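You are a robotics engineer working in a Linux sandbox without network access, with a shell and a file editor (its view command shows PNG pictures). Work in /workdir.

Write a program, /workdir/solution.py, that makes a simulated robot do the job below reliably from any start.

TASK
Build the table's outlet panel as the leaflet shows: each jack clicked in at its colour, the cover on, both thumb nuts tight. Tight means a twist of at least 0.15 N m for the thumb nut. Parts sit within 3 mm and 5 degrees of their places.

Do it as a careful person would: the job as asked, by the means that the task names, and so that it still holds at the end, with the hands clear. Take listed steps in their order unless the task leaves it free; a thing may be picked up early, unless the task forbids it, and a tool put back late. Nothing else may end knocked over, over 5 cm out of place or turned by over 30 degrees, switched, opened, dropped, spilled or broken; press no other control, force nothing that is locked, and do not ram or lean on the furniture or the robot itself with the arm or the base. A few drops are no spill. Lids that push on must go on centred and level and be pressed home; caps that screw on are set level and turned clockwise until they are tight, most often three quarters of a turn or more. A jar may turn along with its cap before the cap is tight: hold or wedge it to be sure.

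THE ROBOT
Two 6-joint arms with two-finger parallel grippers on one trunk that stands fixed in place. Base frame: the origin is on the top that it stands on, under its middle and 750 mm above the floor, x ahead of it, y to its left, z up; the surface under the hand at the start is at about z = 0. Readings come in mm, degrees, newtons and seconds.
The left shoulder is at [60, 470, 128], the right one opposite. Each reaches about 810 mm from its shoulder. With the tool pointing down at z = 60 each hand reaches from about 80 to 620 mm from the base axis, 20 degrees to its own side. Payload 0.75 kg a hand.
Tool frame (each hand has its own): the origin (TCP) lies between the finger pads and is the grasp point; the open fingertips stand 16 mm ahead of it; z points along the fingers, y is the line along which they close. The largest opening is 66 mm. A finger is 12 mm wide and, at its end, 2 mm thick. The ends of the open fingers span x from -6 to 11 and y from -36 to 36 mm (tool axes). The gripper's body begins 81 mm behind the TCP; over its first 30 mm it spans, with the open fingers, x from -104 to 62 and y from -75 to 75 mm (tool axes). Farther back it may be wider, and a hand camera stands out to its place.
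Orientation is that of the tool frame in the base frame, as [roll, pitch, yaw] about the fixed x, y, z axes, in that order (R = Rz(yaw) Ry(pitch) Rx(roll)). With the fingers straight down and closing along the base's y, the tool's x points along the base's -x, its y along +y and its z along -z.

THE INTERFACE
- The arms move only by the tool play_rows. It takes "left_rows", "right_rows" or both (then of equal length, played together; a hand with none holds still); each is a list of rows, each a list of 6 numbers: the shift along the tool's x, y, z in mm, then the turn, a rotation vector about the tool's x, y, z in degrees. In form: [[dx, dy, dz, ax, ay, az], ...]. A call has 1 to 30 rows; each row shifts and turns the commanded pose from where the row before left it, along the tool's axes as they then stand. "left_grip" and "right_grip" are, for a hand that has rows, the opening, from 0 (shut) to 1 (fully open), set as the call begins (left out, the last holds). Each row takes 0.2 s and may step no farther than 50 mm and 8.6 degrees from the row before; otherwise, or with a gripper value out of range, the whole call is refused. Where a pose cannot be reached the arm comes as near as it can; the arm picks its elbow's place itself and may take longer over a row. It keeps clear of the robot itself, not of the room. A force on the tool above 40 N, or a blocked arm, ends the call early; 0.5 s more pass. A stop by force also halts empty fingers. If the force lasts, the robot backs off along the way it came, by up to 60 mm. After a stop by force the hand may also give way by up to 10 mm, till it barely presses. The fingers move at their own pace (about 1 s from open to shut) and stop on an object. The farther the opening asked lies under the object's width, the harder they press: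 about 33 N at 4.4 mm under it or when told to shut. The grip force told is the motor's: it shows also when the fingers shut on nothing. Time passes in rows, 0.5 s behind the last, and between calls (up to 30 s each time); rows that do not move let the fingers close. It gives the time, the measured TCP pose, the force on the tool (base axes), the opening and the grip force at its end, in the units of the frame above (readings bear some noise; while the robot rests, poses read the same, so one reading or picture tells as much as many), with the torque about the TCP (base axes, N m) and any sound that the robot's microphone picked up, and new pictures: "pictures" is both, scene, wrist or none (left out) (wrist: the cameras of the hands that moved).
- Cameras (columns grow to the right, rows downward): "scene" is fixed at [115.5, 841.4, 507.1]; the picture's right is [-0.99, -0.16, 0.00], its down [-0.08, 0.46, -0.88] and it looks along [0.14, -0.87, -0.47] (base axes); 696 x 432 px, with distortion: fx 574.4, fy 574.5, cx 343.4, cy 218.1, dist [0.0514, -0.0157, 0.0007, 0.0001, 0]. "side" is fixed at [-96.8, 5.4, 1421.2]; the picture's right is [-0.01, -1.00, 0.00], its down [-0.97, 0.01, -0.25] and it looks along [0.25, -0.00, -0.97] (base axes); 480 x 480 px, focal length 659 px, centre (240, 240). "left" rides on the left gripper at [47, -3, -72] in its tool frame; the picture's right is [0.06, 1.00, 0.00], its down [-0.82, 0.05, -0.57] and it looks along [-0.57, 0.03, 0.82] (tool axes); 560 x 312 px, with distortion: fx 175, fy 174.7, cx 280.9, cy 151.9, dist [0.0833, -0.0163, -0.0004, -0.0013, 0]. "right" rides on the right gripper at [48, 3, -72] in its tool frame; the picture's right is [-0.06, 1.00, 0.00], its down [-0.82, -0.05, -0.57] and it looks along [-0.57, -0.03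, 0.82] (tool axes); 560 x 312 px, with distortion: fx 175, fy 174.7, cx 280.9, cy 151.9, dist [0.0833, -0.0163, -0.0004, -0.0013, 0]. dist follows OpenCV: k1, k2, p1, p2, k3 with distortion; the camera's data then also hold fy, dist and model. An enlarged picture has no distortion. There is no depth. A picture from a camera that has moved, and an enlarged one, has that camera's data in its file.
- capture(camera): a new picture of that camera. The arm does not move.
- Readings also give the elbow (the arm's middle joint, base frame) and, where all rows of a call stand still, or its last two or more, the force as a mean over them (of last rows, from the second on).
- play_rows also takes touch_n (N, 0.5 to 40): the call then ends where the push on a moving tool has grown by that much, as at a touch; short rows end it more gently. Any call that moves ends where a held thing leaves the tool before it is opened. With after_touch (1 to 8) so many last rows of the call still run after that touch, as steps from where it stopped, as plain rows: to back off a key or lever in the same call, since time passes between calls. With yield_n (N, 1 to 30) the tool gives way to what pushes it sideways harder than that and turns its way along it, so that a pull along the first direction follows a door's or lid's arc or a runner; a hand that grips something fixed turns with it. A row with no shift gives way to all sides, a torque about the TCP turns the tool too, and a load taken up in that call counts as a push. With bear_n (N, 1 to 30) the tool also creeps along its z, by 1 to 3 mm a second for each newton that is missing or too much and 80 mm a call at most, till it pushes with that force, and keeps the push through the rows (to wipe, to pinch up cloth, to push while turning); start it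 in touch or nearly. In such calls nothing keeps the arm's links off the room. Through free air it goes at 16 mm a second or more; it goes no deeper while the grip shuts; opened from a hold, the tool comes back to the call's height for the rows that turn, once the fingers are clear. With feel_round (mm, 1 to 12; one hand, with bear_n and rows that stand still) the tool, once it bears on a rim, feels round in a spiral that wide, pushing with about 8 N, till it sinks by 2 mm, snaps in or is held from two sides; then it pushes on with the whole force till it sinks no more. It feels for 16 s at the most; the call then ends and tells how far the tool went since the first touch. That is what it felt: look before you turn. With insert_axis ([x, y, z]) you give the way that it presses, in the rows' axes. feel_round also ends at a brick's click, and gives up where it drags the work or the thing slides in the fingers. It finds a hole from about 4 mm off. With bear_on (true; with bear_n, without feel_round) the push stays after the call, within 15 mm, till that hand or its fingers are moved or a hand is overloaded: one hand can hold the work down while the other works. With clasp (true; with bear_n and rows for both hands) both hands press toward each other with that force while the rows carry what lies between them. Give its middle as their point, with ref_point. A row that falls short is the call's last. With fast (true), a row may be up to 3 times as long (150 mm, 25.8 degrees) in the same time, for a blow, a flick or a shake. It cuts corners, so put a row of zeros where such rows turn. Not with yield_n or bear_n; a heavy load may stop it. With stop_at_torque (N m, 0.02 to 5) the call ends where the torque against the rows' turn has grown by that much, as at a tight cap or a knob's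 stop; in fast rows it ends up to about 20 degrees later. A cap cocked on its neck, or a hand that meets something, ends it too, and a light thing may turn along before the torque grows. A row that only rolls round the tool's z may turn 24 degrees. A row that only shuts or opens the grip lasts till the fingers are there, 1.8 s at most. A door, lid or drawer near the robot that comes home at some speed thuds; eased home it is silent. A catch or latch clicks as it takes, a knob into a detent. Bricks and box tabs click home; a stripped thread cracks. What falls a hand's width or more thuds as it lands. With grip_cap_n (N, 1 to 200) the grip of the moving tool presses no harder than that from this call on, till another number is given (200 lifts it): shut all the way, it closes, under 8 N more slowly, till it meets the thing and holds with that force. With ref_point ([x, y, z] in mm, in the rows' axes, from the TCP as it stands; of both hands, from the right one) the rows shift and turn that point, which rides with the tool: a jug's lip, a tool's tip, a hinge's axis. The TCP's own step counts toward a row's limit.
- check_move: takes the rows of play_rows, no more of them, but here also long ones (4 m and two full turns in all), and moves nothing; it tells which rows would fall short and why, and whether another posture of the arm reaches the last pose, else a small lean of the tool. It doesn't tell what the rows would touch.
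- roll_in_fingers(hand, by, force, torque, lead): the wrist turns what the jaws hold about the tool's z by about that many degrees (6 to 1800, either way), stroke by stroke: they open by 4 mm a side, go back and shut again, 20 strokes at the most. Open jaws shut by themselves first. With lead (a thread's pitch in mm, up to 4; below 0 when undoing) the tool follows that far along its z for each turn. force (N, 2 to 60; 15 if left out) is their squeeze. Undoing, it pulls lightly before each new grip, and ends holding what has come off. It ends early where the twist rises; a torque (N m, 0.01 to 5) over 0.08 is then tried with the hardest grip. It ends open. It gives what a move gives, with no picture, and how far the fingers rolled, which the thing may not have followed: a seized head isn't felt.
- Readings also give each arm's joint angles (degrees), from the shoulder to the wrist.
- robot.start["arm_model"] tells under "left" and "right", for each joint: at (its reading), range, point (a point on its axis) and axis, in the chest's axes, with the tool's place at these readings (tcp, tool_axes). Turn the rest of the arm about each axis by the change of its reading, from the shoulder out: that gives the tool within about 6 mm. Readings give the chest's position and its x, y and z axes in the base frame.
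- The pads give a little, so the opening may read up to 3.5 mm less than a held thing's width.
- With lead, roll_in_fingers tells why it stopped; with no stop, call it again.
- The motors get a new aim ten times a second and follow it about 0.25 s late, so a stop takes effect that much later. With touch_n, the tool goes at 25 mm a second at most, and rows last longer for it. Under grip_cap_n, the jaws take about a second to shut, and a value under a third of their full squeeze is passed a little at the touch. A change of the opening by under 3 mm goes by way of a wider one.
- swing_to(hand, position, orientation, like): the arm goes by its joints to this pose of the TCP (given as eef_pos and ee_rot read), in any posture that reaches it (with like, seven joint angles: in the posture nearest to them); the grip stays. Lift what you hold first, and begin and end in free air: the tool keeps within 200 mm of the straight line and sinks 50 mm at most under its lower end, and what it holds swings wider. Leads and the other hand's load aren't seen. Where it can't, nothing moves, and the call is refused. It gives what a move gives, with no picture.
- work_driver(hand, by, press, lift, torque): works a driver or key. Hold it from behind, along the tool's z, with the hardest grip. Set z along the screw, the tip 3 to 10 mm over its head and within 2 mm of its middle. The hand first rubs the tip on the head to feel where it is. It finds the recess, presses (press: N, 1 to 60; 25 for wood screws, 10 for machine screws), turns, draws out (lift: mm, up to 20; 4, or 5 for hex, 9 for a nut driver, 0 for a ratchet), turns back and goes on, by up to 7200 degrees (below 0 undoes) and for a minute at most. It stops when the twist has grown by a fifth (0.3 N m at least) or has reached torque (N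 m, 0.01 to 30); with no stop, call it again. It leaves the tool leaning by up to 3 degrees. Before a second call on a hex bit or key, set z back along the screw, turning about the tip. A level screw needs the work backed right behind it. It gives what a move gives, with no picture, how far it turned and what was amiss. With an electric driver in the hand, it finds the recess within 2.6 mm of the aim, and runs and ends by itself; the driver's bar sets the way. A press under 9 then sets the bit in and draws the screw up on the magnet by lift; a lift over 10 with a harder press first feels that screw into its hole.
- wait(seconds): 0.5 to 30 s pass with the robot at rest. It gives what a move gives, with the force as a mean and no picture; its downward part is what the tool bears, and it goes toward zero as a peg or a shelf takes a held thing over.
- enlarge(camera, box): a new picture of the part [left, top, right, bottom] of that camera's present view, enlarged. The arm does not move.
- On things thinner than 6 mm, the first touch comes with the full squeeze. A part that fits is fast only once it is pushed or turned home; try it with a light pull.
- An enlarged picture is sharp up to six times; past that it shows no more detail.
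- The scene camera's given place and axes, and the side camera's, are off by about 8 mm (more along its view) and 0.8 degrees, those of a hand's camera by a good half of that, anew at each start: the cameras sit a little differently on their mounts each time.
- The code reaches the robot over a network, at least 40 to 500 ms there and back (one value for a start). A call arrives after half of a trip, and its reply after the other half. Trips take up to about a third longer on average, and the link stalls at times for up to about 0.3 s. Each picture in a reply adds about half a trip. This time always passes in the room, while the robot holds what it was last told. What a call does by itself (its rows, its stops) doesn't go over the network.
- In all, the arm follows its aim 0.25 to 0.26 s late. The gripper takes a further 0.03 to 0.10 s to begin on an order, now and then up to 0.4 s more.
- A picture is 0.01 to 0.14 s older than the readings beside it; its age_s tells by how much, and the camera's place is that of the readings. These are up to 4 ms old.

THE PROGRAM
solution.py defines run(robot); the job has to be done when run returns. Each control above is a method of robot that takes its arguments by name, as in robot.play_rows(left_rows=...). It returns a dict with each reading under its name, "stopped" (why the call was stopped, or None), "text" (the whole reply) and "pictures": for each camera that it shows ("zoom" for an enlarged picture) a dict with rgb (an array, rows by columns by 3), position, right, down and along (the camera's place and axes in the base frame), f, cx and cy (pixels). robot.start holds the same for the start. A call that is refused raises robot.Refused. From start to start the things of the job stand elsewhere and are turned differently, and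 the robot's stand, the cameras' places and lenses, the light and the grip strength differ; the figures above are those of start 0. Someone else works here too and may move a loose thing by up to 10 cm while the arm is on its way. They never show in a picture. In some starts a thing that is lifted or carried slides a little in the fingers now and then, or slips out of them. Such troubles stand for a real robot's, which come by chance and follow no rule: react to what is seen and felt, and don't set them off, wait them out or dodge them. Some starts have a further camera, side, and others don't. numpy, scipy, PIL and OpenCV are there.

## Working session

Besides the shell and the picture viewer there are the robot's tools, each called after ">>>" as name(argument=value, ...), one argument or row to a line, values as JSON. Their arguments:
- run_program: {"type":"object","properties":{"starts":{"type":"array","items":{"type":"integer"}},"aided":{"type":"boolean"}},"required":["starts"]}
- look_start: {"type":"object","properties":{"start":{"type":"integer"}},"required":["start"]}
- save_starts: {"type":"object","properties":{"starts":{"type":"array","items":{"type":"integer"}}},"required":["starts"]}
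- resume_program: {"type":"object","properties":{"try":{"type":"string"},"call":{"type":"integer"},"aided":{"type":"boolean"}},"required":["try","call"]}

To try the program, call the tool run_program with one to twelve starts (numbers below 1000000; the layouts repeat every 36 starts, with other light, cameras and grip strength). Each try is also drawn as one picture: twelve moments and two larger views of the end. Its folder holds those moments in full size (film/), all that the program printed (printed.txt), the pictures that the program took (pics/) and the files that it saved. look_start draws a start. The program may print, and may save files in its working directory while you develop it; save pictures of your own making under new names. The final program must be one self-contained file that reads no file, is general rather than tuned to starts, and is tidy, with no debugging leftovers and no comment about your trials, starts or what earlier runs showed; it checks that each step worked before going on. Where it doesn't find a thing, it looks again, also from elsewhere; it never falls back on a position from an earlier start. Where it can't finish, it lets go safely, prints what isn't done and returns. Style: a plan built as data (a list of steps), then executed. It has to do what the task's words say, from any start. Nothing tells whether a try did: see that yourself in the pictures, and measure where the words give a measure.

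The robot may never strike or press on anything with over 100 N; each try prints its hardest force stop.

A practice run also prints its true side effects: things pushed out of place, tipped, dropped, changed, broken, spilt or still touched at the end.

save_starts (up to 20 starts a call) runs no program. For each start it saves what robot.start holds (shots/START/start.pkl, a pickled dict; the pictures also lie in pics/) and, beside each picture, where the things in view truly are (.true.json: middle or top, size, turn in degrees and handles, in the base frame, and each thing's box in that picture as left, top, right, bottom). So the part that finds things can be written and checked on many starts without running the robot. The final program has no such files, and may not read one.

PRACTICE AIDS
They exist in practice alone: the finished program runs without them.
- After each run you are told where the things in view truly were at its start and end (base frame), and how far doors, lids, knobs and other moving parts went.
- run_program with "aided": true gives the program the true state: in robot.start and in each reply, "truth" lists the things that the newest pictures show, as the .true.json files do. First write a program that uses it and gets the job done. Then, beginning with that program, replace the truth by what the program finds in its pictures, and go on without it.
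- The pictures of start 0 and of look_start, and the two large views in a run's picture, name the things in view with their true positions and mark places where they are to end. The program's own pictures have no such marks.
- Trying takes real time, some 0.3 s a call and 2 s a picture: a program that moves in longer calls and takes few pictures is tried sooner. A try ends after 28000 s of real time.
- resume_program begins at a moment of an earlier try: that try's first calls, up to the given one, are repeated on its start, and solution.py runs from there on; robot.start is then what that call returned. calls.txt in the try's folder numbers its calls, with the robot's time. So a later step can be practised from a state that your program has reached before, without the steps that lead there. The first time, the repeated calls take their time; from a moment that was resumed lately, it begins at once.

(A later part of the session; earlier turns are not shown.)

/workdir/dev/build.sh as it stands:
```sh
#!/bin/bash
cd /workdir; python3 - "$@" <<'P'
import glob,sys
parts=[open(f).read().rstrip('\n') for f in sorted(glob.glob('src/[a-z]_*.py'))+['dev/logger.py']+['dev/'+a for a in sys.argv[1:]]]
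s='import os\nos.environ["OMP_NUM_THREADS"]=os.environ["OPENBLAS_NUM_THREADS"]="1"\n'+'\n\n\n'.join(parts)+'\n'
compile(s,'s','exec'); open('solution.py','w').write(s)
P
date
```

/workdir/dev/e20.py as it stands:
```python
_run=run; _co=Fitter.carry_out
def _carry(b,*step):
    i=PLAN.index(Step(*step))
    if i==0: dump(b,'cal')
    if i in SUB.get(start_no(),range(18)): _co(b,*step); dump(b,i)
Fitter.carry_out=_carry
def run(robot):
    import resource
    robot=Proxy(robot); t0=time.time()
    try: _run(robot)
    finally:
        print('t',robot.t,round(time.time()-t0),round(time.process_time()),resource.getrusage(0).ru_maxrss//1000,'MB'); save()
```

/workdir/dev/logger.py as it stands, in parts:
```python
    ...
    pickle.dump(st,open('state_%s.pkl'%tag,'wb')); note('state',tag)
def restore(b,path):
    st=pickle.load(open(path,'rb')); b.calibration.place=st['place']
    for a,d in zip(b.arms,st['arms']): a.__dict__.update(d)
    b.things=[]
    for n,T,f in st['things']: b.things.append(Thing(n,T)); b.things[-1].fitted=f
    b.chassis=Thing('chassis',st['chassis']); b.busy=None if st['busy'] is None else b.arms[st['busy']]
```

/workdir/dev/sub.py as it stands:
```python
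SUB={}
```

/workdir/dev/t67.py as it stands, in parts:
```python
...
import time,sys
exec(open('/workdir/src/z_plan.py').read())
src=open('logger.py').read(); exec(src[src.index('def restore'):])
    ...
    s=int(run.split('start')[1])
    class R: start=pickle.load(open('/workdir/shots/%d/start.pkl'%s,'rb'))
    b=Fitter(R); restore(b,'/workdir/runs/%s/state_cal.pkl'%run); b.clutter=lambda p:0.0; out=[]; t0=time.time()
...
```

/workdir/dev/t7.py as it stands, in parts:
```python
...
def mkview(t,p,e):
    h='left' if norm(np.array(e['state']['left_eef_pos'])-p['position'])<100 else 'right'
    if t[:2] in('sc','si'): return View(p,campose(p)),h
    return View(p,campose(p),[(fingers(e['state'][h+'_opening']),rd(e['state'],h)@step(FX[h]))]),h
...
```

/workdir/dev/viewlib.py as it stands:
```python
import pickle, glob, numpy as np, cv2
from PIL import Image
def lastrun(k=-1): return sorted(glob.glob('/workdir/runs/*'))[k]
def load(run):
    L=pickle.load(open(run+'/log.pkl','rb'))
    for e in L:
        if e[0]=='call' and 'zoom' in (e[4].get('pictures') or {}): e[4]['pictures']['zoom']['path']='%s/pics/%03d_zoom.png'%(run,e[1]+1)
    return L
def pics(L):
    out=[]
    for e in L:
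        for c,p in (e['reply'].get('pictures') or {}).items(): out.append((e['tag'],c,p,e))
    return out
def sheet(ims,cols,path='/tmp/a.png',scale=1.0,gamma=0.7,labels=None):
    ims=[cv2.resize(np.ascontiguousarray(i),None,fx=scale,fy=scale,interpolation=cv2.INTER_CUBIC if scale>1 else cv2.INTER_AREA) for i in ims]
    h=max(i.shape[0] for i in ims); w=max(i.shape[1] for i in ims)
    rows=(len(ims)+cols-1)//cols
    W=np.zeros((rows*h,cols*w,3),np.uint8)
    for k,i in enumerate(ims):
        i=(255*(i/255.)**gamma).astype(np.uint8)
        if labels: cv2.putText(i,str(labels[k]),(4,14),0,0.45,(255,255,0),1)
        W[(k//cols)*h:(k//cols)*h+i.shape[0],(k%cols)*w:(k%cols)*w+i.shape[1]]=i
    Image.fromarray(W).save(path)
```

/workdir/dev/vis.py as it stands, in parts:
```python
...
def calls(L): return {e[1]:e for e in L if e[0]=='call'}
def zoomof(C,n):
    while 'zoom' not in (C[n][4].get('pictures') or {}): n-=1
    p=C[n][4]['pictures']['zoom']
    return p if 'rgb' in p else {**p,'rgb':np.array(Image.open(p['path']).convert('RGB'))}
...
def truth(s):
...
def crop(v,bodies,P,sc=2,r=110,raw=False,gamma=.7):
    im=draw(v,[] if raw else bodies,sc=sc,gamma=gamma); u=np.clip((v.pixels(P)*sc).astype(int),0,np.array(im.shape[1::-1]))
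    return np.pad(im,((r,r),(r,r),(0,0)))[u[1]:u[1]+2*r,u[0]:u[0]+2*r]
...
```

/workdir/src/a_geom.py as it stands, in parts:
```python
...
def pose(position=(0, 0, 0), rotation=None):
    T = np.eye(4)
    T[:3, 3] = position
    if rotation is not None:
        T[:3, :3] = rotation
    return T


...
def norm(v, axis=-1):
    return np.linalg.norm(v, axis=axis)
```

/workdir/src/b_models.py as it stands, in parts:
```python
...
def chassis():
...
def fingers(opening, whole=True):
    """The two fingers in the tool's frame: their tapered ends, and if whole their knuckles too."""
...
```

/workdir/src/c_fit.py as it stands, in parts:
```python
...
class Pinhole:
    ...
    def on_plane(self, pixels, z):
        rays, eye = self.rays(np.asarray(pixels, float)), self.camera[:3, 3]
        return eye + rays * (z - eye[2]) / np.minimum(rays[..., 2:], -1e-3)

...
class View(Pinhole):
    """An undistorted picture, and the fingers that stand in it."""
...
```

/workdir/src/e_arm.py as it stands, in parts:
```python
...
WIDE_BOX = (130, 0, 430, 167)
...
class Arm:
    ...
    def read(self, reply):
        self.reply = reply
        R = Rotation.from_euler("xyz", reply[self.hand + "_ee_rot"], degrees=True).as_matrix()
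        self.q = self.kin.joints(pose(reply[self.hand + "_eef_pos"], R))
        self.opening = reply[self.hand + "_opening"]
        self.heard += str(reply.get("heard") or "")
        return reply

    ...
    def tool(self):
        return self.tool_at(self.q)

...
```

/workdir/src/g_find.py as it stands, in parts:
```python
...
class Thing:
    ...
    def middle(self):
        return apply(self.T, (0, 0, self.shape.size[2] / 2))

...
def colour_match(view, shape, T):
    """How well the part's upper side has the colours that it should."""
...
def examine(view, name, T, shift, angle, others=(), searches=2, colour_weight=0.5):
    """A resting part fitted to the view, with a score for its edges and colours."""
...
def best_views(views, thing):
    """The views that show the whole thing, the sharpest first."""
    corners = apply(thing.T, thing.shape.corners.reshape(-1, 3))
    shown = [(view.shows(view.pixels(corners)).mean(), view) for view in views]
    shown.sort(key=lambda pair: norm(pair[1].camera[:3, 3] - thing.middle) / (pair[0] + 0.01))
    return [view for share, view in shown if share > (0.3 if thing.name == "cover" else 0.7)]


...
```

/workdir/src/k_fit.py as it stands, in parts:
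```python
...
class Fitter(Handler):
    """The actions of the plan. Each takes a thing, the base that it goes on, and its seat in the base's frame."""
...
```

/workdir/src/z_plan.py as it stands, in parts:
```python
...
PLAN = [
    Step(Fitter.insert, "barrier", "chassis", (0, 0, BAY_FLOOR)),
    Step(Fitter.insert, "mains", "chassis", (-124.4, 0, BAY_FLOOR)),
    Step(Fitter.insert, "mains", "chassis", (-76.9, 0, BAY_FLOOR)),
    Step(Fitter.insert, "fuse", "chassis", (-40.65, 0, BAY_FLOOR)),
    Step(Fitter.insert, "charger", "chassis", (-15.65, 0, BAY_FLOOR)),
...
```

>>> run_program(
  starts=[6,7,8,9,10,11,12,13,14],
)

```text
start 6: the program ran to its end; ended at 2173 s after 1467 calls; force stops 0; side effects: none; picture: runs/021_start6/film.png
truly, at the start (base frame, mm): outlet chassis middle [398.0, -22.0, 27.0], turned -95.0 degrees; mains module middle [469.0, 326.0, 23.0], turned -136.0 degrees; jack carrier middle [319.0, 297.0, 23.0], turned -175.0 degrees; video module middle [510.0, 72.0, 18.0], turned -15.0 degrees; jack carrier middle [384.0, 364.0, 23.0], turned -90.0 degrees; fuse module middle [490.0, 241.0, 23.0], turned -174.0 degrees; mains module middle [76.0, 263.0, 18.0], turned 104.0 degrees; blank module middle [202.0, 226.0, 18.0], turned 65.0 degrees; charger module middle [206.0, 175.0, 18.0], turned -76.0 degrees; barrier middle [305.0, 224.0, 21.0], turned -90.0 degrees; end block middle [219.0, -209.0, 16.0], turned -180.0 degrees; end block middle [460.0, -458.0, 16.0], turned -152.0 degrees; outlet cover middle [291.0, -31.0, 12.0], turned -91.0 degrees; data jack middle [300.0, -351.0, 18.0], turned -90.0 degrees; data jack middle [300.0, -267.0, 18.0], turned -90.0 degrees; data jack middle [333.0, -472.0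, 13.0], turned 5.0 degrees
truly, at the end (base frame, mm): outlet chassis middle [398.0, -22.0, 27.0], turned -95.0 degrees; mains module middle [469.0, 326.0, 23.0], turned -136.0 degrees; jack carrier middle [318.0, 297.0, 23.0], turned -175.0 degrees; video module middle [510.0, 72.0, 18.0], turned -15.0 degrees; jack carrier middle [384.0, 364.0, 23.0], turned -90.0 degrees; fuse module middle [490.0, 241.0, 23.0], turned -174.0 degrees; mains module middle [76.0, 263.0, 18.0], turned 104.0 degrees; blank module middle [202.0, 226.0, 18.0], turned 65.0 degrees; charger module middle [206.0, 175.0, 18.0], turned -76.0 degrees; barrier middle [398.0, -22.0, 24.0], turned 85.0 degrees; end block middle [219.0, -209.0, 16.0], turned -180.0 degrees; end block middle [460.0, -458.0, 16.0], turned -152.0 degrees; outlet cover middle [291.0, -31.0, 12.0], turned -91.0 degrees; data jack middle [300.0, -351.0, 18.0], turned -90.0 degrees; data jack middle [300.0, -267.0, 18.0], turned -90.0 degrees; data jack middle [333.0, -472.0, 13.0], turned 5.0 degrees
Trouble: the mains was not found.
Trouble: the mains was not found.
Trouble: the mains was not found.
Trouble: the mains was not found.
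Trouble: the mains was not found.
Trouble: the mains was not found.
Trouble: the mains was not found.
Stopped: the mains could not be fitted. Not fitted: mains, mains, fuse, charger, video, blank, white carrier, black carrier, red jack, yellow jack, blue jack, green jack, end block, end block, cover, nut, nut.
t 2173.0 2588 567 616 MB

start 7: the program ran to its end; ended at 3910 s after 1737 calls; force stops 1, the hardest at 50 N; side effects: none; picture: runs/021_start7/film.png
truly, at the start (base frame, mm): outlet chassis middle [337.0, -70.0, 27.0], turned -87.0 degrees; mains module middle [509.0, 367.0, 18.0], turned 164.0 degrees; jack carrier middle [498.0, 256.0, 18.0], turned 90.0 degrees; video module middle [386.0, 262.0, 23.0], turned 0.0 degrees; jack carrier middle [330.0, 320.0, 23.0], turned -90.0 degrees; fuse module middle [148.0, 110.0, 18.0], turned -50.0 degrees; mains module middle [311.0, 190.0, 23.0], turned 171.0 degrees; blank module middle [155.0, 349.0, 18.0], turned -166.0 degrees; charger module middle [134.0, 174.0, 18.0], turned -164.0 degrees; barrier middle [250.0, 180.0, 21.0], turned -90.0 degrees; end block middle [460.0, -147.0, 16.0], turned -114.0 degrees; end block middle [427.0, -442.0, 21.0], turned 82.0 degrees; outlet cover middle [227.0, -74.0, 12.0], turned -91.0 degrees; data jack middle [279.0, -392.0, 18.0], turned -14.0 degrees; data jack middle [116.0, -259.0, 13.0], turned -137.0 degrees; data jack middle [215.0, -515.0, 13.0], turned 82.0 degrees
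truly, at the end (base frame, mm): outlet chassis middle [334.0, -70.0, 27.0], turned -87.0 degrees; mains module middle [330.0, 7.0, 26.0], turned 93.0 degrees; jack carrier middle [337.0, -121.0, 26.0], turned -87.0 degrees; video module middle [335.0, -85.0, 26.0], turned -87.0 degrees; jack carrier middle [339.0, -169.0, 26.0], turned -87.0 degrees; fuse module middle [332.0, -29.0, 26.0], turned -87.0 degrees; mains module middle [327.0, 53.0, 26.0], turned -87.0 degrees; blank module middle [341.0, -205.0, 26.0], turned 93.0 degrees; charger module middle [333.0, -55.0, 26.0], turned 93.0 degrees; barrier middle [334.0, -70.0, 24.0], turned -87.0 degrees; end block middle [344.0, -238.0, 24.0], turned 93.0 degrees; end block middle [325.0, 98.0, 24.0], turned -87.0 degrees; outlet cover middle [334.0, -70.0, 31.0], turned 93.0 degrees; data jack middle [339.0, -110.0, 40.0], turned 93.0 degrees; data jack middle [340.0, -132.0, 40.0], turned -87.0 degrees; data jack middle [342.0, -158.0, 40.0], turned 93.0 degrees
Trouble: the right arm was stopped: stopped in row 7 (right hand): the force on the tool passed its limit at 50 N (the readings are from after the stop); the commanded pose is now the measured one.
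Trouble: the nut does not go in.
Trouble: the nut does not go in.
Trouble: the nut does not go in.
Trouble: the nut is not where it was expected.
The outlet panel is built.
t 3909.8 4008 442 474 MB

start 8: the program ran to its end; ended at 1871 s after 1048 calls; force stops 0; side effects: none; picture: runs/021_start8/film.png
truly, at the start (base frame, mm): outlet chassis middle [408.0, -22.0, 27.0], turned -91.0 degrees; mains module middle [456.0, 336.0, 23.0], turned -11.0 degrees; jack carrier middle [208.0, 219.0, 18.0], turned 96.0 degrees; video module middle [193.0, 138.0, 18.0], turned -90.0 degrees; jack carrier middle [284.0, 373.0, 23.0], turned -80.0 degrees; fuse module middle [402.0, 276.0, 23.0], turned -80.0 degrees; mains module middle [559.0, 298.0, 18.0], turned -51.0 degrees; blank module middle [207.0, 385.0, 18.0], turned -97.0 degrees; charger module middle [304.0, 269.0, 23.0], turned 39.0 degrees; barrier middle [300.0, 230.0, 21.0], turned -90.0 degrees; end block middle [211.0, -120.0, 16.0], turned -20.0 degrees; end block middle [164.0, -356.0, 16.0], turned -168.0 degrees; outlet cover middle [301.0, -12.0, 12.0], turned -84.0 degrees; data jack middle [271.0, -355.0, 18.0], turned -108.0 degrees; data jack middle [171.0, -279.0, 13.0], turned 167.0 degrees; data jack middle [345.0, -376.0, 18.0], turned 173.0 degrees
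truly, at the end (base frame, mm): outlet chassis middle [401.0, -22.0, 27.0], turned -91.0 degrees; mains module middle [404.0, 102.0, 26.0], turned 89.0 degrees; jack carrier middle [401.0, -73.0, 26.0], turned -91.0 degrees; video module middle [401.0, -37.0, 26.0], turned 89.0 degrees; jack carrier middle [400.0, -120.0, 26.0], turned -91.0 degrees; fuse module middle [403.0, 18.0, 26.0], turned -91.0 degrees; mains module middle [403.0, 55.0, 26.0], turned -91.0 degrees; blank module middle [399.0, -157.0, 26.0], turned 89.0 degrees; charger module middle [402.0, -6.0, 26.0], turned -91.0 degrees; barrier middle [402.0, -22.0, 24.0], turned -91.0 degrees; end block middle [398.0, -190.0, 24.0], turned 89.0 degrees; end block middle [405.0, 146.0, 24.0], turned 89.0 degrees; outlet cover middle [402.0, -21.0, 31.0], turned -91.0 degrees; data jack middle [404.0, -62.0, 40.0], turned 89.0 degrees; data jack middle [404.0, -84.0, 40.0], turned -91.0 degrees; data jack middle [403.0, -110.0, 40.0], turned -91.0 degrees
Trouble: the right arm was stopped: stopped in row 2 (right hand): the held thing left the tool; the commanded pose is now the measured one.
The outlet panel is built.
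t 1870.8 2015 258 340 MB

start 9: the program ran to its end; ended at 2129 s after 1380 calls; force stops 0; side effects: none; picture: runs/021_start9/film.png
truly, at the start (base frame, mm): outlet chassis middle [349.0, -80.0, 27.0], turned -92.0 degrees; mains module middle [310.0, 256.0, 23.0], turned -62.0 degrees; jack carrier middle [237.0, 230.0, 23.0], turned -161.0 degrees; video module middle [139.0, 89.0, 18.0], turned -90.0 degrees; jack carrier middle [502.0, 169.0, 18.0], turned -34.0 degrees; fuse module middle [125.0, 29.0, 18.0], turned 115.0 degrees; mains module middle [330.0, 180.0, 23.0], turned -90.0 degrees; blank module middle [67.0, 210.0, 18.0], turned -176.0 degrees; charger module middle [118.0, 241.0, 18.0], turned 151.0 degrees; barrier middle [250.0, 180.0, 21.0], turned -90.0 degrees; end block middle [48.0, -348.0, 16.0], turned -48.0 degrees; end block middle [245.0, -529.0, 16.0], turned -25.0 degrees; outlet cover middle [242.0, -78.0, 12.0], turned -90.0 degrees; data jack middle [250.0, -401.0, 18.0], turned -90.0 degrees; data jack middle [53.0, -194.0, 13.0], turned -176.0 degrees; data jack middle [392.0, -532.0, 13.0], turned -60.0 degrees
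truly, at the end (base frame, mm): outlet chassis middle [349.0, -80.0, 27.0], turned -92.0 degrees; mains module middle [352.0, -4.0, 26.0], turned 88.0 degrees; jack carrier middle [347.0, -132.0, 26.0], turned -92.0 degrees; video module middle [348.0, -96.0, 26.0], turned -93.0 degrees; jack carrier middle [414.0, 106.0, 23.0], turned -87.0 degrees; fuse module middle [351.0, -40.0, 26.0], turned 87.0 degrees; mains module middle [354.0, 44.0, 26.0], turned 88.0 degrees; blank module middle [344.0, -216.0, 26.0], turned 87.0 degrees; charger module middle [350.0, -65.0, 26.0], turned -93.0 degrees; barrier middle [349.0, -81.0, 24.0], turned 88.0 degrees; end block middle [48.0, -348.0, 16.0], turned -48.0 degrees; end block middle [245.0, -529.0, 16.0], turned -25.0 degrees; outlet cover middle [242.0, -78.0, 12.0], turned -90.0 degrees; data jack middle [250.0, -401.0, 18.0], turned -90.0 degrees; data jack middle [53.0, -194.0, 13.0], turned -176.0 degrees; data jack middle [392.0, -532.0, 13.0], turned -60.0 degrees
Trouble: the barrier is not where it was expected.
Trouble: the left arm was stopped: stopped in row 12 (left hand): the held thing left the tool; the commanded pose is now the measured one.
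Trouble: the left arm was stopped: out of reach.
Trouble: the right arm was stopped: out of reach.
Trouble: the left arm was stopped: out of reach.
Trouble: the left arm was stopped: out of reach.
Trouble: the left arm was stopped: out of reach.
Trouble: the left arm was stopped: out of reach.
Stopped: the black carrier could not be fitted. Not fitted: black carrier, red jack, yellow jack, blue jack, green jack, end block, end block, cover, nut, nut.
t 2128.9 2483 508 522 MB

start 10: the program ran to its end; ended at 2874 s after 1808 calls; force stops 0; side effects: none; picture: runs/021_start10/film.png
truly, at the start (base frame, mm): outlet chassis middle [384.0, -22.0, 27.0], turned -89.0 degrees; mains module middle [460.0, 370.0, 23.0], turned -90.0 degrees; jack carrier middle [356.0, 326.0, 23.0], turned 92.0 degrees; video module middle [206.0, -37.0, 18.0], turned 27.0 degrees; jack carrier middle [291.0, 343.0, 23.0], turned -57.0 degrees; fuse module middle [468.0, 242.0, 23.0], turned -143.0 degrees; mains module middle [201.0, 164.0, 18.0], turned 96.0 degrees; blank module middle [205.0, 355.0, 18.0], turned -21.0 degrees; charger module middle [128.0, 267.0, 18.0], turned 176.0 degrees; barrier middle [300.0, 230.0, 21.0], turned -90.0 degrees; end block middle [497.0, -173.0, 16.0], turned 10.0 degrees; end block middle [443.0, -472.0, 16.0], turned 115.0 degrees; outlet cover middle [290.0, -20.0, 12.0], turned -90.0 degrees; data jack middle [164.0, -355.0, 13.0], turned -123.0 degrees; data jack middle [270.0, -272.0, 18.0], turned 107.0 degrees; data jack middle [221.0, -461.0, 13.0], turned 106.0 degrees
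truly, at the end (base frame, mm): outlet chassis middle [384.0, -22.0, 27.0], turned -89.0 degrees; mains module middle [382.0, 102.0, 26.0], turned 91.0 degrees; jack carrier middle [386.0, -73.0, 26.0], turned -89.0 degrees; video module middle [385.0, -37.0, 26.0], turned -89.0 degrees; jack carrier middle [387.0, -121.0, 26.0], turned -89.0 degrees; fuse module middle [384.0, 18.0, 26.0], turned 91.0 degrees; mains module middle [383.0, 54.0, 26.0], turned -89.0 degrees; blank module middle [388.0, -157.0, 26.0], turned -89.0 degrees; charger module middle [385.0, -7.0, 26.0], turned 91.0 degrees; barrier middle [385.0, -22.0, 24.0], turned 91.0 degrees; end block middle [497.0, -173.0, 16.0], turned 10.0 degrees; end block middle [443.0, -472.0, 16.0], turned 115.0 degrees; outlet cover middle [290.0, -20.0, 12.0], turned -90.0 degrees; data jack middle [389.0, -62.0, 40.0], turned 92.0 degrees; data jack middle [389.0, -84.0, 40.0], turned -89.0 degrees; data jack middle [390.0, -110.0, 40.0], turned -89.0 degrees
Trouble: the right arm was stopped: out of reach.
Trouble: the green jack was not found.
Trouble: the green jack was not found.
Trouble: the green jack was not found.
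Trouble: the green jack was not found.
Trouble: the green jack was not found.
Trouble: the green jack was not found.
Trouble: the green jack was not found.
Stopped: the green jack could not be fitted. Not fitted: green jack, end block, end block, cover, nut, nut.
t 2873.6 3114 662 642 MB

start 11: the program ran to its end; ended at 1498 s after 853 calls; force stops 0; side effects: none; picture: runs/021_start11/film.png
truly, at the start (base frame, mm): outlet chassis middle [376.0, -32.0, 27.0], turned -90.0 degrees; mains module middle [378.0, 373.0, 23.0], turned 97.0 degrees; jack carrier middle [538.0, 290.0, 18.0], turned 5.0 degrees; video module middle [156.0, 306.0, 18.0], turned 51.0 degrees; jack carrier middle [301.0, 295.0, 23.0], turned -47.0 degrees; fuse module middle [477.0, 347.0, 23.0], turned -44.0 degrees; mains module middle [474.0, 97.0, 18.0], turned -7.0 degrees; blank module middle [300.0, 370.0, 23.0], turned -90.0 degrees; charger module middle [181.0, 219.0, 18.0], turned 30.0 degrees; barrier middle [300.0, 230.0, 21.0], turned -90.0 degrees; end block middle [489.0, -78.0, 16.0], turned 105.0 degrees; end block middle [111.0, -338.0, 16.0], turned 156.0 degrees; outlet cover middle [283.0, -21.0, 12.0], turned -89.0 degrees; data jack middle [239.0, -366.0, 9.0], turned 90.0 degrees; data jack middle [208.0, -232.0, 13.0], turned -143.0 degrees; data jack middle [314.0, -409.0, 18.0], turned -89.0 degrees
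truly, at the end (base frame, mm): outlet chassis middle [376.0, -32.0, 27.0], turned -90.0 degrees; mains module middle [376.0, 92.0, 26.0], turned -90.0 degrees; jack carrier middle [377.0, -84.0, 26.0], turned -90.0 degrees; video module middle [377.0, -48.0, 26.0], turned -90.0 degrees; jack carrier middle [376.0, -131.0, 26.0], turned -90.0 degrees; fuse module middle [376.0, 8.0, 26.0], turned 90.0 degrees; mains module middle [376.0, 44.0, 26.0], turned 90.0 degrees; blank module middle [377.0, -167.0, 26.0], turned 90.0 degrees; charger module middle [376.0, -17.0, 26.0], turned -90.0 degrees; barrier middle [376.0, -32.0, 24.0], turned 90.0 degrees; end block middle [489.0, -78.0, 16.0], turned 105.0 degrees; end block middle [111.0, -338.0, 16.0], turned 156.0 degrees; outlet cover middle [283.0, -21.0, 12.0], turned -89.0 degrees; data jack middle [167.0, 2.0, 13.0], turned 180.0 degrees; data jack middle [208.0, -232.0, 13.0], turned -143.0 degrees; data jack middle [314.0, -409.0, 18.0], turned -89.0 degrees
Trouble: there is no way to take the red jack.
Trouble: there is no way to take the red jack.
Trouble: there is no way to take the red jack.
Trouble: the red jack did not click in.
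Trouble: the red jack did not click in.
Trouble: the red jack does not go in.
Trouble: there is no way to take the red jack.
Stopped: the red jack could not be fitted. Not fitted: red jack, yellow jack, blue jack, green jack, end block, end block, cover, nut, nut.
t 1497.5 1681 317 349 MB

start 12: the program ran to its end; ended at 2281 s after 1468 calls; force stops 0; side effects: none; picture: runs/021_start12/film.png
truly, at the start (base frame, mm): outlet chassis middle [401.0, -61.0, 27.0], turned -90.0 degrees; mains module middle [184.0, 365.0, 18.0], turned -163.0 degrees; jack carrier middle [161.0, 117.0, 18.0], turned 30.0 degrees; video module middle [379.0, 299.0, 23.0], turned 149.0 degrees; jack carrier middle [87.0, 203.0, 18.0], turned -170.0 degrees; fuse module middle [291.0, 297.0, 23.0], turned 7.0 degrees; mains module middle [374.0, 170.0, 23.0], turned -175.0 degrees; blank module middle [209.0, 248.0, 18.0], turned -6.0 degrees; charger module middle [304.0, 215.0, 23.0], turned -79.0 degrees; barrier middle [300.0, 180.0, 21.0], turned -90.0 degrees; end block middle [208.0, -289.0, 16.0], turned 124.0 degrees; end block middle [207.0, -523.0, 16.0], turned -96.0 degrees; outlet cover middle [294.0, -66.0, 12.0], turned -95.0 degrees; data jack middle [300.0, -401.0, 18.0], turned -90.0 degrees; data jack middle [333.0, -343.0, 18.0], turned 42.0 degrees; data jack middle [327.0, -450.0, 18.0], turned 121.0 degrees
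truly, at the end (base frame, mm): outlet chassis middle [401.0, -61.0, 27.0], turned -90.0 degrees; mains module middle [184.0, 365.0, 18.0], turned -163.0 degrees; jack carrier middle [161.0, 117.0, 18.0], turned 30.0 degrees; video module middle [379.0, 299.0, 23.0], turned 149.0 degrees; jack carrier middle [87.0, 203.0, 18.0], turned -170.0 degrees; fuse module middle [291.0, 297.0, 23.0], turned 7.0 degrees; mains module middle [401.0, 62.0, 26.0], turned 90.0 degrees; blank module middle [209.0, 248.0, 18.0], turned -6.0 degrees; charger module middle [304.0, 215.0, 23.0], turned -79.0 degrees; barrier middle [402.0, -62.0, 24.0], turned 90.0 degrees; end block middle [208.0, -289.0, 16.0], turned 124.0 degrees; end block middle [207.0, -523.0, 16.0], turned -96.0 degrees; outlet cover middle [294.0, -66.0, 12.0], turned -95.0 degrees; data jack middle [300.0, -401.0, 18.0], turned -90.0 degrees; data jack middle [333.0, -343.0, 18.0], turned 42.0 degrees; data jack middle [327.0, -450.0, 18.0], turned 121.0 degrees
Trouble: the mains was not found.
Trouble: the mains was not found.
Trouble: the mains was not found.
Trouble: the mains was not found.
Trouble: the mains was not found.
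Trouble: the mains was not found.
Trouble: the mains was not found.
Stopped: the mains could not be fitted. Not fitted: mains, fuse, charger, video, blank, white carrier, black carrier, red jack, yellow jack, blue jack, green jack, end block, end block, cover, nut, nut.
t 2280.8 2597 558 617 MB

start 13: the program ran to its end; ended at 1275 s after 676 calls; force stops 0; side effects: none; picture: runs/021_start13/film.png
truly, at the start (base frame, mm): outlet chassis middle [361.0, -165.0, 27.0], turned -85.0 degrees; mains module middle [145.0, 46.0, 18.0], turned 140.0 degrees; jack carrier middle [324.0, 197.0, 23.0], turned 56.0 degrees; video module middle [383.0, 164.0, 23.0], turned 165.0 degrees; jack carrier middle [498.0, 228.0, 18.0], turned 10.0 degrees; fuse module middle [493.0, 165.0, 18.0], turned -73.0 degrees; mains module middle [311.0, 123.0, 23.0], turned 157.0 degrees; blank module middle [250.0, 220.0, 23.0], turned -90.0 degrees; charger module middle [114.0, 198.0, 18.0], turned 30.0 degrees; barrier middle [250.0, 80.0, 21.0], turned -90.0 degrees; end block middle [357.0, -442.0, 21.0], turned 103.0 degrees; end block middle [509.0, -469.0, 16.0], turned 45.0 degrees; outlet cover middle [243.0, -168.0, 12.0], turned -93.0 degrees; data jack middle [250.0, -501.0, 18.0], turned -90.0 degrees; data jack middle [180.0, -367.0, 13.0], turned -180.0 degrees; data jack middle [265.0, -631.0, 13.0], turned 130.0 degrees
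truly, at the end (base frame, mm): outlet chassis middle [361.0, -165.0, 27.0], turned -85.0 degrees; mains module middle [354.0, -89.0, 26.0], turned -85.0 degrees; jack carrier middle [366.0, -216.0, 26.0], turned -85.0 degrees; video module middle [363.0, -181.0, 26.0], turned -85.0 degrees; jack carrier middle [371.0, -264.0, 26.0], turned -85.0 degrees; fuse module middle [358.0, -125.0, 26.0], turned 95.0 degrees; mains module middle [349.0, -42.0, 26.0], turned 95.0 degrees; blank module middle [374.0, -300.0, 26.0], turned 95.0 degrees; charger module middle [359.0, -150.0, 26.0], turned 95.0 degrees; barrier middle [361.0, -165.0, 24.0], turned 95.0 degrees; end block middle [357.0, -442.0, 21.0], turned 103.0 degrees; end block middle [509.0, -469.0, 16.0], turned 45.0 degrees; outlet cover middle [243.0, -168.0, 12.0], turned -93.0 degrees; data jack middle [368.0, -205.0, 40.0], turned 95.0 degrees; data jack middle [370.0, -227.0, 40.0], turned 95.0 degrees; data jack middle [373.0, -253.0, 40.0], turned -85.0 degrees
Trouble: the barrier is not in its seat.
Trouble: the right arm was stopped: out of reach.
Trouble: the right arm was stopped: out of reach.
Trouble: the right arm was stopped: out of reach.
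Trouble: the right arm was stopped: out of reach.
Trouble: the right arm was stopped: out of reach.
Trouble: the right arm was stopped: out of reach.
Trouble: the right arm was stopped: out of reach.
Stopped: the green jack could not be fitted. Not fitted: green jack, end block, end block, cover, nut, nut.
t 1275.1 1355 217 326 MB

start 14: the program ran to its end; ended at 1033 s after 579 calls; force stops 0; side effects: none; picture: runs/021_start14/film.png
truly, at the start (base frame, mm): outlet chassis middle [350.0, -70.0, 27.0], turned -90.0 degrees; mains module middle [347.0, 320.0, 23.0], turned -152.0 degrees; jack carrier middle [440.0, 25.0, 18.0], turned 14.0 degrees; video module middle [139.0, -21.0, 18.0], turned 1.0 degrees; jack carrier middle [158.0, 284.0, 18.0], turned -74.0 degrees; fuse module middle [293.0, 256.0, 23.0], turned -81.0 degrees; mains module middle [169.0, -136.0, 18.0], turned -99.0 degrees; blank module middle [132.0, 184.0, 18.0], turned 177.0 degrees; charger module middle [173.0, 91.0, 18.0], turned -57.0 degrees; barrier middle [255.0, 178.0, 21.0], turned -89.0 degrees; end block middle [487.0, -349.0, 16.0], turned 28.0 degrees; end block middle [95.0, -235.0, 16.0], turned -29.0 degrees; outlet cover middle [249.0, -80.0, 12.0], turned -89.0 degrees; data jack middle [280.0, -411.0, 18.0], turned 139.0 degrees; data jack middle [223.0, -326.0, 18.0], turned 163.0 degrees; data jack middle [295.0, -522.0, 13.0], turned -24.0 degrees
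truly, at the end (base frame, mm): outlet chassis middle [350.0, -70.0, 27.0], turned -90.0 degrees; mains module middle [350.0, 54.0, 26.0], turned 90.0 degrees; jack carrier middle [350.0, -122.0, 26.0], turned -90.0 degrees; video module middle [350.0, -85.0, 26.0], turned -90.0 degrees; jack carrier middle [351.0, -169.0, 26.0], turned -90.0 degrees; fuse module middle [351.0, -30.0, 26.0], turned -90.0 degrees; mains module middle [350.0, 7.0, 26.0], turned -90.0 degrees; blank module middle [350.0, -205.0, 26.0], turned 90.0 degrees; charger module middle [350.0, -54.0, 26.0], turned -90.0 degrees; barrier middle [350.0, -70.0, 24.0], turned 90.0 degrees; end block middle [487.0, -349.0, 16.0], turned 28.0 degrees; end block middle [95.0, -235.0, 16.0], turned -29.0 degrees; outlet cover middle [249.0, -80.0, 12.0], turned -89.0 degrees; data jack middle [353.0, -111.0, 40.0], turned -90.0 degrees; data jack middle [353.0, -133.0, 40.0], turned -89.0 degrees; data jack middle [354.0, -158.0, 40.0], turned -90.0 degrees
Trouble: the blue jack is not where it was expected.
Trouble: the right arm was stopped: out of reach.
Trouble: the right arm was stopped: out of reach.
Trouble: the right arm was stopped: out of reach.
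Trouble: the right arm was stopped: out of reach.
Trouble: the right arm was stopped: out of reach.
Trouble: the right arm was stopped: out of reach.
Trouble: the right arm was stopped: out of reach.
Stopped: the green jack could not be fitted. Not fitted: green jack, end block, end block, cover, nut, nut.
t 1032.8 1245 235 331 MB
```

```bash
cd /workdir; cat > dev/sum.py <<'E'
import sys,re,glob
for d in sorted(glob.glob('/workdir/runs/%s_start*'%sys.argv[1]),key=lambda d:int(d.split('start')[1])):
    out=[]; ev=[]
    for l in open(d+'/notes.txt'):
        w=l.split()
        if len(w)<3: continue
        if w[2]=='ROUTE':
            m=re.match(r'(.*) (left|right) (-?\d+) (\S+) (-?\d+) (True|False)',' '.join(w[3:])); out.append('%s:%s%s%s'%(m[1].replace(' ','')[:3]+('J' if 'jack' in m[1] else ''),m[2][0],m[3].strip('-'),'' if m[6]=='True' else '~'))
        elif w[2]=='down': out[-1]+={'True':'+','False':'x','None':'?'}[w[-1]]
        elif w[2]=='PRESS': out[-1]+='P'
        elif w[2]=='twist': out[-1]+='!' if 'torque' in l else '.'
        elif w[2]=='TROUBLE': out.append('<%s %s>'%(w[0],' '.join(w[3:])[:70]))
        elif w[2]=='FAIL': out.append('FAIL')
        elif w[2]=='reply' and 'torque grew' not in l and "'snap')]" not in l: out.append('{%s %s}'%(w[0],' '.join(w[4:])[:80]))
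    print(d.split('start')[1]+':',' '.join(o for o in out if not re.fullmatch(r'\w+:[lr](0|5|10)[+~]',o)))
E
python3 dev/sum.py 021
```

```text
6: bar:l15+ <444 the mains was not found> <610 the mains was not found> <778 the mains was not found> <950 the mains was not found> <1122 the mains was not found> <1292 the mains was not found> <1460 the mains was not found> FAIL
7: bar:l15x+ {587 None [('heard', 'pop')]}P greJ:r0+P end:r5x+ end:l0xx+ cov:r0?+ nut:r0+.......!! {1019 stopped in row 7 (right hand): the force on the tool passed its limit at 50 N (t} <1019 the right arm was stopped: stopped in row 7 (right hand): the force on> nut:l0+.+.??? <1124 the nut does not go in> nut:l0+.+.+.+.+.+.+.+. <1321 the nut does not go in> nut:l0+.+.+.+.+.+.+.+. <1525 the nut does not go in> nut:l0 <1549 the nut is not where it was expected> nut:l0+.......!!
8: bar:l20+ whi:r0x+ end:l0x+ cov:r5 {651 stopped in row 2 (right hand): the held thing left the tool; the commanded pose } <651 the right arm was stopped: stopped in row 2 (right hand): the held thi> nut:r0+.......!! nut:l0+.......!!
9: bar:l20+ <163 the barrier is not where it was expected> cha:l15x?+ bla:l30~ {470 stopped in row 12 (left hand): the held thing left the tool; the commanded pose } <470 the left arm was stopped: stopped in row 12 (left hand): the held thin> <650 the left arm was stopped: out of reach> <811 the right arm was stopped: out of reach> <884 the left arm was stopped: out of reach> <1047 the left arm was stopped: out of reach> <1209 the left arm was stopped: out of reach> <1373 the left arm was stopped: out of reach> FAIL
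10: bar:l15+ cha:l5x+ bla:r0x+ bluJ:r0 <607 the right arm was stopped: out of reach> <798 the green jack was not found> <965 the green jack was not found> <1132 the green jack was not found> <1299 the green jack was not found> <1470 the green jack was not found> <1635 the green jack was not found> <1801 the green jack was not found> FAIL
11: mai:l5?+ cha:l10x+ vid:l15+ <523 there is no way to take the red jack> <532 there is no way to take the red jack> <541 there is no way to take the red jack> redJ:r40~ redJ:r0xxx+PP <653 the red jack did not click in> redJ:r5+PP <708 the red jack did not click in> redJ:r0xxxxxxxx <819 the red jack does not go in> <846 there is no way to take the red jack> FAIL
12: bar:l25+ <464 the mains was not found> <633 the mains was not found> <800 the mains was not found> <962 the mains was not found> <1133 the mains was not found> <1299 the mains was not found> <1461 the mains was not found> FAIL
13: bar:r15+ <149 the barrier is not in its seat> redJ:r0+P greJ:r0 <595 the right arm was stopped: out of reach> greJ:r0 <607 the right arm was stopped: out of reach> greJ:r0 <619 the right arm was stopped: out of reach> greJ:r0 <631 the right arm was stopped: out of reach> greJ:r10 <643 the right arm was stopped: out of reach> greJ:r5 <655 the right arm was stopped: out of reach> greJ:r10 <667 the right arm was stopped: out of reach> FAIL
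14: bar:l20+ yelJ:r0+P bluJ:r0 <470 the blue jack is not where it was expected> greJ:r15 <510 the right arm was stopped: out of reach> greJ:r15 <520 the right arm was stopped: out of reach> greJ:r20~ <530 the right arm was stopped: out of reach> greJ:r15 <540 the right arm was stopped: out of reach> greJ:r10 <550 the right arm was stopped: out of reach> greJ:r15 <560 the right arm was stopped: out of reach> greJ:r20~ <572 the right arm was stopped: out of reach> FAIL
```

```bash
cd /workdir
for s in 6 12; do grep cand runs/021_start$s/notes.txt | awk '$1<450' | grep -E "mains|carrier" | cut -c1-90 | head -12; done; cat dev/data.py dev/t21.py | cut -c1-260
cd dev; cat > t68.py <<'E'
from vis import *
import sys
ims=[];lab=[]
for run,P in(('021_start6',[(469,326),(76,263)]),('021_start12',[(184,365),(374,170)])):
    L=load('/workdir/runs/'+run); C=calls(L)
    for p in P:
        E=[e for e in L if e[0]=='fit' and e[2]=='mains' and e[1]<300 and norm(e[5][0][:2,3]-p)<22]
        E.sort(key=lambda e:-e[5][1]); print(run,p,len(E),[(e[1],round(e[5][1],2)) for e in E[:6]])
E
python3 t68.py
```

```text
134 203 cand mains [466.2 328.1  23.3] 0.71 0.62 True
138 209 cand white carrier [315.4 298.7  23.2] 0.67 0.66 True
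147 221 cand mains [614.8 -94.8  20.9] 0.48 0.44 True
153 233 cand mains [ 114.6 -632.9   20.6] 0.39 0.00 True
245 362 cand mains [ 610.2 -156.4   22.7] 0.48 0.41 True
250 371 cand black carrier [378.7 387.3  19.7] 0.39 0.00 True
257 381 cand mains [  47.1 -605.3   20.9] 0.38 0.00 True
352 524 cand mains [ 112.3 -633.2   20.8] 0.37 0.00 True
354 528 cand mains [ 155.5 -688.4   25.5] 0.36 0.00 False
438 638 cand mains [ 608.4 -158.5   16.6] 0.54 0.48 False
442 647 cand mains [  47.  -604.8   20.6] 0.39 0.00 True
444 650 cand mains [  77.5 -651.    23.9] 0.37 0.00 False
125 168 cand black carrier [ 90.9 203.   19.1] 0.80 0.80 True
125 168 cand mains [378.2 171.3  21.7] 0.78 0.78 True
125 168 cand white carrier [164.1 117.6  18. ] 0.77 0.77 True
130 205 cand mains [187.2 364.6  18.8] 0.71 0.00 True
235 366 cand mains [ -57.1 -544.5   22.2] 0.44 0.35 True
374 584 cand mains [561.4 -98.6  19.6] 0.38 0.00 False
from vis import *
RUNS={0:'010_start0',3:'010_start3',4:'010_start4',9:'010_start9',11:'010_start11',16:'010_start16',13:'009_start13'}
def dataset(s):
    L,V=survey('/workdir/runs/'+RUNS[s]); C=calls(L); up=pose((0,0,4))
    cal=[e for e in L if e[0]=='cal'][0]; ch=flat(*cal[1][:2],0,cal[1][2]); g={'left':[],'right':[]}
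    for e in L:
        if e[0]=='fit' and e[2]==['chassis'] and e[5][1]>.6:
            n=e[1]
            while 'zoom' not in (C[n][4].get('pictures') or {}): n-=1
            v=View(zoomof(C,n),e[3]); T=e[5][0]@pose((0,0,-4)); P=apply(T,[(x,38,8.4) for x in range(-180,181,5)]); uv=v.pixels(P)
            ok=v.shows(uv)&(uv[:,1]<150)
            if ok.sum()>5: g[C[n][3]['camera']].append(np.median(v.sample(v.smooth,uv[ok]),0))
    G={h:np.median(g[h],0) for h in g}
    tr=truth(s); off=ch[:3,3]-tr[0][1][:3,3]
    out=[]
    for v,h,q in V:
        p=v.picture
        out.append(View(p,up@v.camera,[(sh,up@T) for sh,T in v.fingers]))
    return out,ch,[(n,pose(off)@T,t) for n,T,t in tr[1:]],G,g
if __name__=='__main__':
    S={}
    for s in RUNS:
        V,ch,tr,G,g=dataset(s); print(s,G['left'].round(),G['right'].round(),'spread %.2f %.2f'%tuple(np.std(np.log(np.array(g[h]).mean(1))) for h in g))
        for n,T,t in tr:
            if t: continue
            sh=SHAPES[n]
            for v in V:
                P=sh.size*(0,0,1)+np.array([(x,y,0) for x in np.linspace(-.42,.42,12) for y in np.linspace(-.38,.38,12)])*sh.size
                if n=='cover': P=np.array([(x,y,24) for x in (-180,-156,156,180) for y in (-15,0,15)])
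                ok=v.shows(v.pixels(apply(T,P)))
                if ok.mean()<(.99 if n!='cover' else .4): continue
                T2,f,_=fit(v,sh,T,spread_of((4,4,2),(.5,.5,2)))
                uv=v.pixels(apply(T2,P))[ok]; exp=v.cast([(sh,T2)],uv)[1]; obs=v.sample(v.smooth,uv); main=norm(exp-sh.colour[1 if len(sh.colour)>1 and n!='cover' else 0])<1
                S.setdefault((n,'f'),[]).append(f)
                for c in set(map(tuple,exp)):
                    m=(exp==c).all(1)
                    if m.sum()>=5 and f>.5: S.setdefault((n,tuple(int(x) for x in c)),[]).append(np.median(obs[m],0))
    for k in sorted(S,key=str):
        a=np.array(S[k])
        if k[1]=='f': print(k[0],'found',np.percentile(a,[0,10,50]),len(a)); continue
        l=log_colour(a); lum=l.mean(1); c=l-lum[:,None]
        print('   ',k,np.median(a,0).round(),'lum',np.percentile(lum-np.median(lum),[0,10,90,100]),'chroma dev',np.percentile(norm(c-np.median(c,0)),[50,90,100]))
from data import *
import sys,time
cv2.setNumThreads(1)
ORDER=['cover','mains','white carrier','black carrier','fuse','video','end block','charger','barrier','nut','red jack','yellow jack','blue jack','green jack','blank']
for s in map(int,sys.argv[1:]):
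    V,ch,tr,G,g=dataset(s); t0=time.time()
    wanted={n:(2 if n in('mains','end block','nut') else 1,'jack' in n) for n in ORDER}
    C=Thing('chassis',ch)
    F=find_parts(V,wanted,lambda t:not C.overlaps(t) and 0<t.middle[0]<620)
    pickle.dump([(t.name,t.T,t.score,0) for t in F],open('/tmp/F%d.pkl'%s,'wb'))
    out='start %d %.0fs'%(s,time.time()-t0)
    for n in wanted:
        mine=[t for t in F if t.name==n]
        def tag(t):
            d=[(norm((t.middle-Thing(m,T).middle)[:2]),m) for m,T,_ in tr]; d,m=min(d)
            return '%.2f%s%s'%(t.score,'' if t.upright else 'L','*' if d<12 and m==n else '='+m[:5] if d<15 else '(%d,%d)'%tuple(t.middle[:2]))
        out+=' | %s '%n[:7]+' '.join(tag(t) for t in mine[:wanted[n][0]+1])
    print(out)
021_start6 (469, 326) 7 [(129, np.float64(0.97)), (129, np.float64(0.97)), (129, np.float64(0.95)), (129, np.float64(0.95)), (134, np.float64(0.86)), (134, np.float64(0.83))]
021_start6 (76, 263) 0 []
021_start12 (184, 365) 4 [(125, np.float64(0.97)), (125, np.float64(0.96)), (125, np.float64(0.95)), (125, np.float64(0.87))]
021_start12 (374, 170) 10 [(277, np.float64(0.99)), (279, np.float64(0.98)), (281, np.float64(0.97)), (283, np.float64(0.96)), (125, np.float64(0.95)), (125, np.float64(0.93))]
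```

```bash
cd /workdir/dev; cat > ds.py <<'E'
from vis import *
import os
cv2.setNumThreads(1)
exec(open('/workdir/src/z_plan.py').read())
_src=open('/workdir/dev/logger.py').read(); exec(_src[_src.index('def restore'):])
def bench(run,tag='cal'):
    s=int(run.split('start')[1]); L=load('/workdir/runs/'+run); C=calls(L)
    class R:
        start=pickle.load(open('/workdir/shots/%d/start.pkl'%(s%36 if s%36<18 else 0),'rb'))
    b=Fitter(R); restore(b,'/workdir/runs/%s/state_%s.pkl'%(run,tag)); return b,L,C
def view_at(b,C,n):
    m=n
    while 'left_eef_pos' not in C[m][4]: m-=1
    arm=b.arms[C[n][3]['camera']=='right']; arm.read(C[m][4])
    v=View(zoomof(C,n),arm.tool@arm.mount,[(fingers(arm.opening),arm.tool)]); v.n=n; return v
def wide_views(b,C,lo,hi):
    return [view_at(b,C,n) for n in C if lo<=n<=hi and C[n][2]=='enlarge' and tuple(C[n][3]['box'])==tuple(map(float,WIDE_BOX))]
def first_survey(run):
    b,L,C=bench(run); n=int([l for l in open('/workdir/runs/'+run+'/notes.txt') if ' cand ' in l][0].split()[0])
    V=wide_views(b,C,0,n); V=[v for v in V if norm(v.on_plane(v.centre,20)-v.camera[:3,3])>280]
    s=int(run.split('start')[1]); tr=truth(s); off=b.chassis.T[:3,3]-tr[0][1][:3,3]; off[2]=0
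    return b,C,V,[(n,pose(off)@T,t) for n,T,t in tr[1:]]
RUNS=['020_start%d'%s for s in range(6)]+['021_start%d'%s for s in range(6,15)]
E
cat > t69.py <<'E'
from ds import *
for run in RUNS:
    b,C,V,tr=first_survey(run); o=''
    for t in b.things:
        d,m=min((norm((t.middle-Thing(m,T).middle)[:2]),m) for m,T,_ in tr)
        if not(d<15 and m==t.name) and (d<15 or t.name not in('nut','green jack')) or not t.upright: o+=' %s%s=%s(%d,%d)'%(t.name,'' if t.upright else 'L',m if d<15 else '?',*t.middle[:2])
    names=[p.part for p in PLAN]
    for t in b.things: names.remove(t.name)
    print(run[4:],len(V),o,'MISSING',names,[tuple(t.middle[:2].round().astype(int).tolist()) for t in b.things if t.name=='green jack'])
E
python3 t69.py
```

```text
start0 29  MISSING [] [(197, -317)]
start1 29  MISSING [] [(103, -275)]
start2 29  MISSING ['green jack'] []
start3 29  MISSING [] [(365, -359)]
start4 29  MISSING [] [(318, -349)]
start5 29  MISSING [] [(158, -295)]Traceback (most recent call last):
  File "/workdir/dev/t69.py", line 3, in <module>
    b,C,V,tr=first_survey(run); o=''
             ~~~~~~~~~~~~^^^^^
  File "/workdir/dev/ds.py", line 20, in first_survey
    V=wide_views(b,C,0,n); V=[v for v in V if norm(v.on_plane(v.centre,20)-v.camera[:3,3])>280]
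  File "/workdir/dev/ds.py", line 17, in wide_views
    return [view_at(b,C,n) for n in C if lo<=n<=hi and C[n][2]=='enlarge' and tuple(C[n][3]['box'])==tuple(map(float,WIDE_BOX))]
            ~~~~~~~^^^^^^^
  File "/workdir/dev/ds.py", line 15, in view_at
    v=View(zoomof(C,n),arm.tool@arm.mount,[(fingers(arm.opening),arm.tool)]); v.n=n; return v
           ~~~~~~^^^^^
  File "/workdir/dev/vis.py", line 56, in zoomof
    return p if 'rgb' in p else {**p,'rgb':np.array(Image.open(p['path']).convert('RGB'))}
                                                    ~~~~~~~~~~^^^^^^^^^^^
    fp = builtins.open(filename, "rb")
FileNotFoundError: [Errno 2] No such file or directory: '/workdir/runs/021_start6/pics/067_zoom.png'
```

```bash
cd /workdir; ls runs/021_start6/pics | grep png | sort -n | head -24 | tr '\n' ' '; ls runs/021_start6/pics | wc -l; grep -n enlarge runs/021_start6/calls.txt | head -22 | cut -d' ' -f1 | tr '\n' ' '; grep -c enlarge runs/021_start6/calls.txt; for s in 7 8 9 10 11 12 13 14; do echo $s $(ls runs/021_start$s/pics | grep -c zoom.png) $(grep -c enlarge runs/021_start$s/calls.txt); done
```

```text
000_left.png 000_right.png 000_scene.png 000_side.png 007_zoom.png 010_zoom.png 014_zoom.png 017_zoom.png 021_zoom.png 024_zoom.png 028_zoom.png 031_zoom.png 035_zoom.png 040_zoom.png 042_zoom.png 045_zoom.png 049_zoom.png 053_zoom.png 056_zoom.png 060_zoom.png 064_zoom.png 068_zoom.png 072_zoom.png 076_zoom.png 1216
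6:6 9:9 12:12 15:15 18:18 21:21 24:24 27:27 30:30 34:34 36:36 38:38 41:41 44:44 47:47 50:50 53:53 56:56 59:59 62:62 66:66 68:68 604
7 448 448
8 256 256
9 521 521
10 698 698
11 260 260
12 604 604
13 183 183
14 161 161
```

```bash
cd /workdir/dev; python3 - <<'E'
s=open('viewlib.py').read()
a=s.index('    for e in L:\n        if e[0]==\'call\''); b=s.index('    return L\n')
s=s[:a]+'''    F=sorted(glob.glob(run+'/pics/*_zoom.png'),key=lambda f:int(f.split('/')[-1].split('_')[0]))
    for f,e in zip(F,[e for e in L if e[0]=='call' and 'zoom' in (e[4].get('pictures') or {})]): e[4]['pictures']['zoom']['path']=f
'''+s[b:]
open('viewlib.py','w').write(s)
E
sed -i 's/for run in RUNS:/for run in RUNS[6:]:/' t69.py; python3 t69.py
```

```text
start6 29  MISSING ['mains', 'mains', 'video', 'blank', 'black carrier'] [(116, -321)]
start7 29  MISSING [] [(257, -357)]
start8 29  MISSING [] [(296, -310)]
start9 29  green jackL=?(169,-350) MISSING [] [(169, -351)]
start10 29  MISSING ['green jack'] []
start11 29  red jackL=red jack(241,-364) MISSING [] [(193, -176)]
start12 29  MISSING ['mains', 'blank', 'green jack'] []
start13 29  MISSING [] [(71, -322)]
start14 29  MISSING [] [(122, -350)]
```

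```bash
cd /workdir/dev; cat > t70.py <<'E'
from ds import *
ims=[];lab=[]
for run,names in(('021_start6',('mains','video','blank','black carrier')),('021_start12',('mains','blank'))):
    b,C,V,tr=first_survey(run)
    for n,T,_ in tr:
        if n in names:
            th=Thing(n,T); vs=best_views(V,th)
            for v in vs[:2]:
                t=examine(v,n,T,4,3); cm=colour_match(v,t.shape,t.T)
                ims.append(crop(v,[],t.middle,sc=2,r=65,raw=True,gamma=1)); lab.append('%s %.2f c%.2f'%(n[:3],t.score,cm)); 
                print(run[-2:],n,T[:2,3].round(),'%.2f cm %.2f gain %.2f'%(t.score,cm,v.gain),v.n)
            if not vs: print(run,n,T[:2,3],'no view')
sheet(ims,8,gamma=1,labels=lab)
E
python3 t70.py
```

```text
t6 mains [467. 328.] 0.70 cm 0.53 gain 1.25 76
t6 mains [467. 328.] 0.67 cm 0.47 gain 1.30 78
t6 video [508.  74.] 0.53 cm 0.42 gain 1.23 88
t6 video [508.  74.] 0.77 cm 0.65 gain 1.10 125
t6 black carrier [382. 366.] 0.58 cm 0.44 gain 1.28 74
t6 black carrier [382. 366.] 0.51 cm 0.29 gain 1.19 72
t6 mains [ 74. 265.] 0.49 cm 0.33 gain 1.11 68
t6 blank [200. 228.] 0.57 cm 0.38 gain 1.19 72
t6 blank [200. 228.] 0.42 cm 0.35 gain 1.17 70
12 mains [186. 364.] 0.70 cm 0.52 gain 1.16 64
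12 mains [186. 364.] 0.72 cm 0.56 gain 1.18 66
12 mains [376. 169.] 0.65 cm 0.54 gain 1.29 76
12 mains [376. 169.] 0.75 cm 0.57 gain 1.21 78
12 blank [211. 247.] 0.65 cm 0.73 gain 1.19 70
12 blank [211. 247.] 0.65 cm 0.70 gain 1.28 68
```

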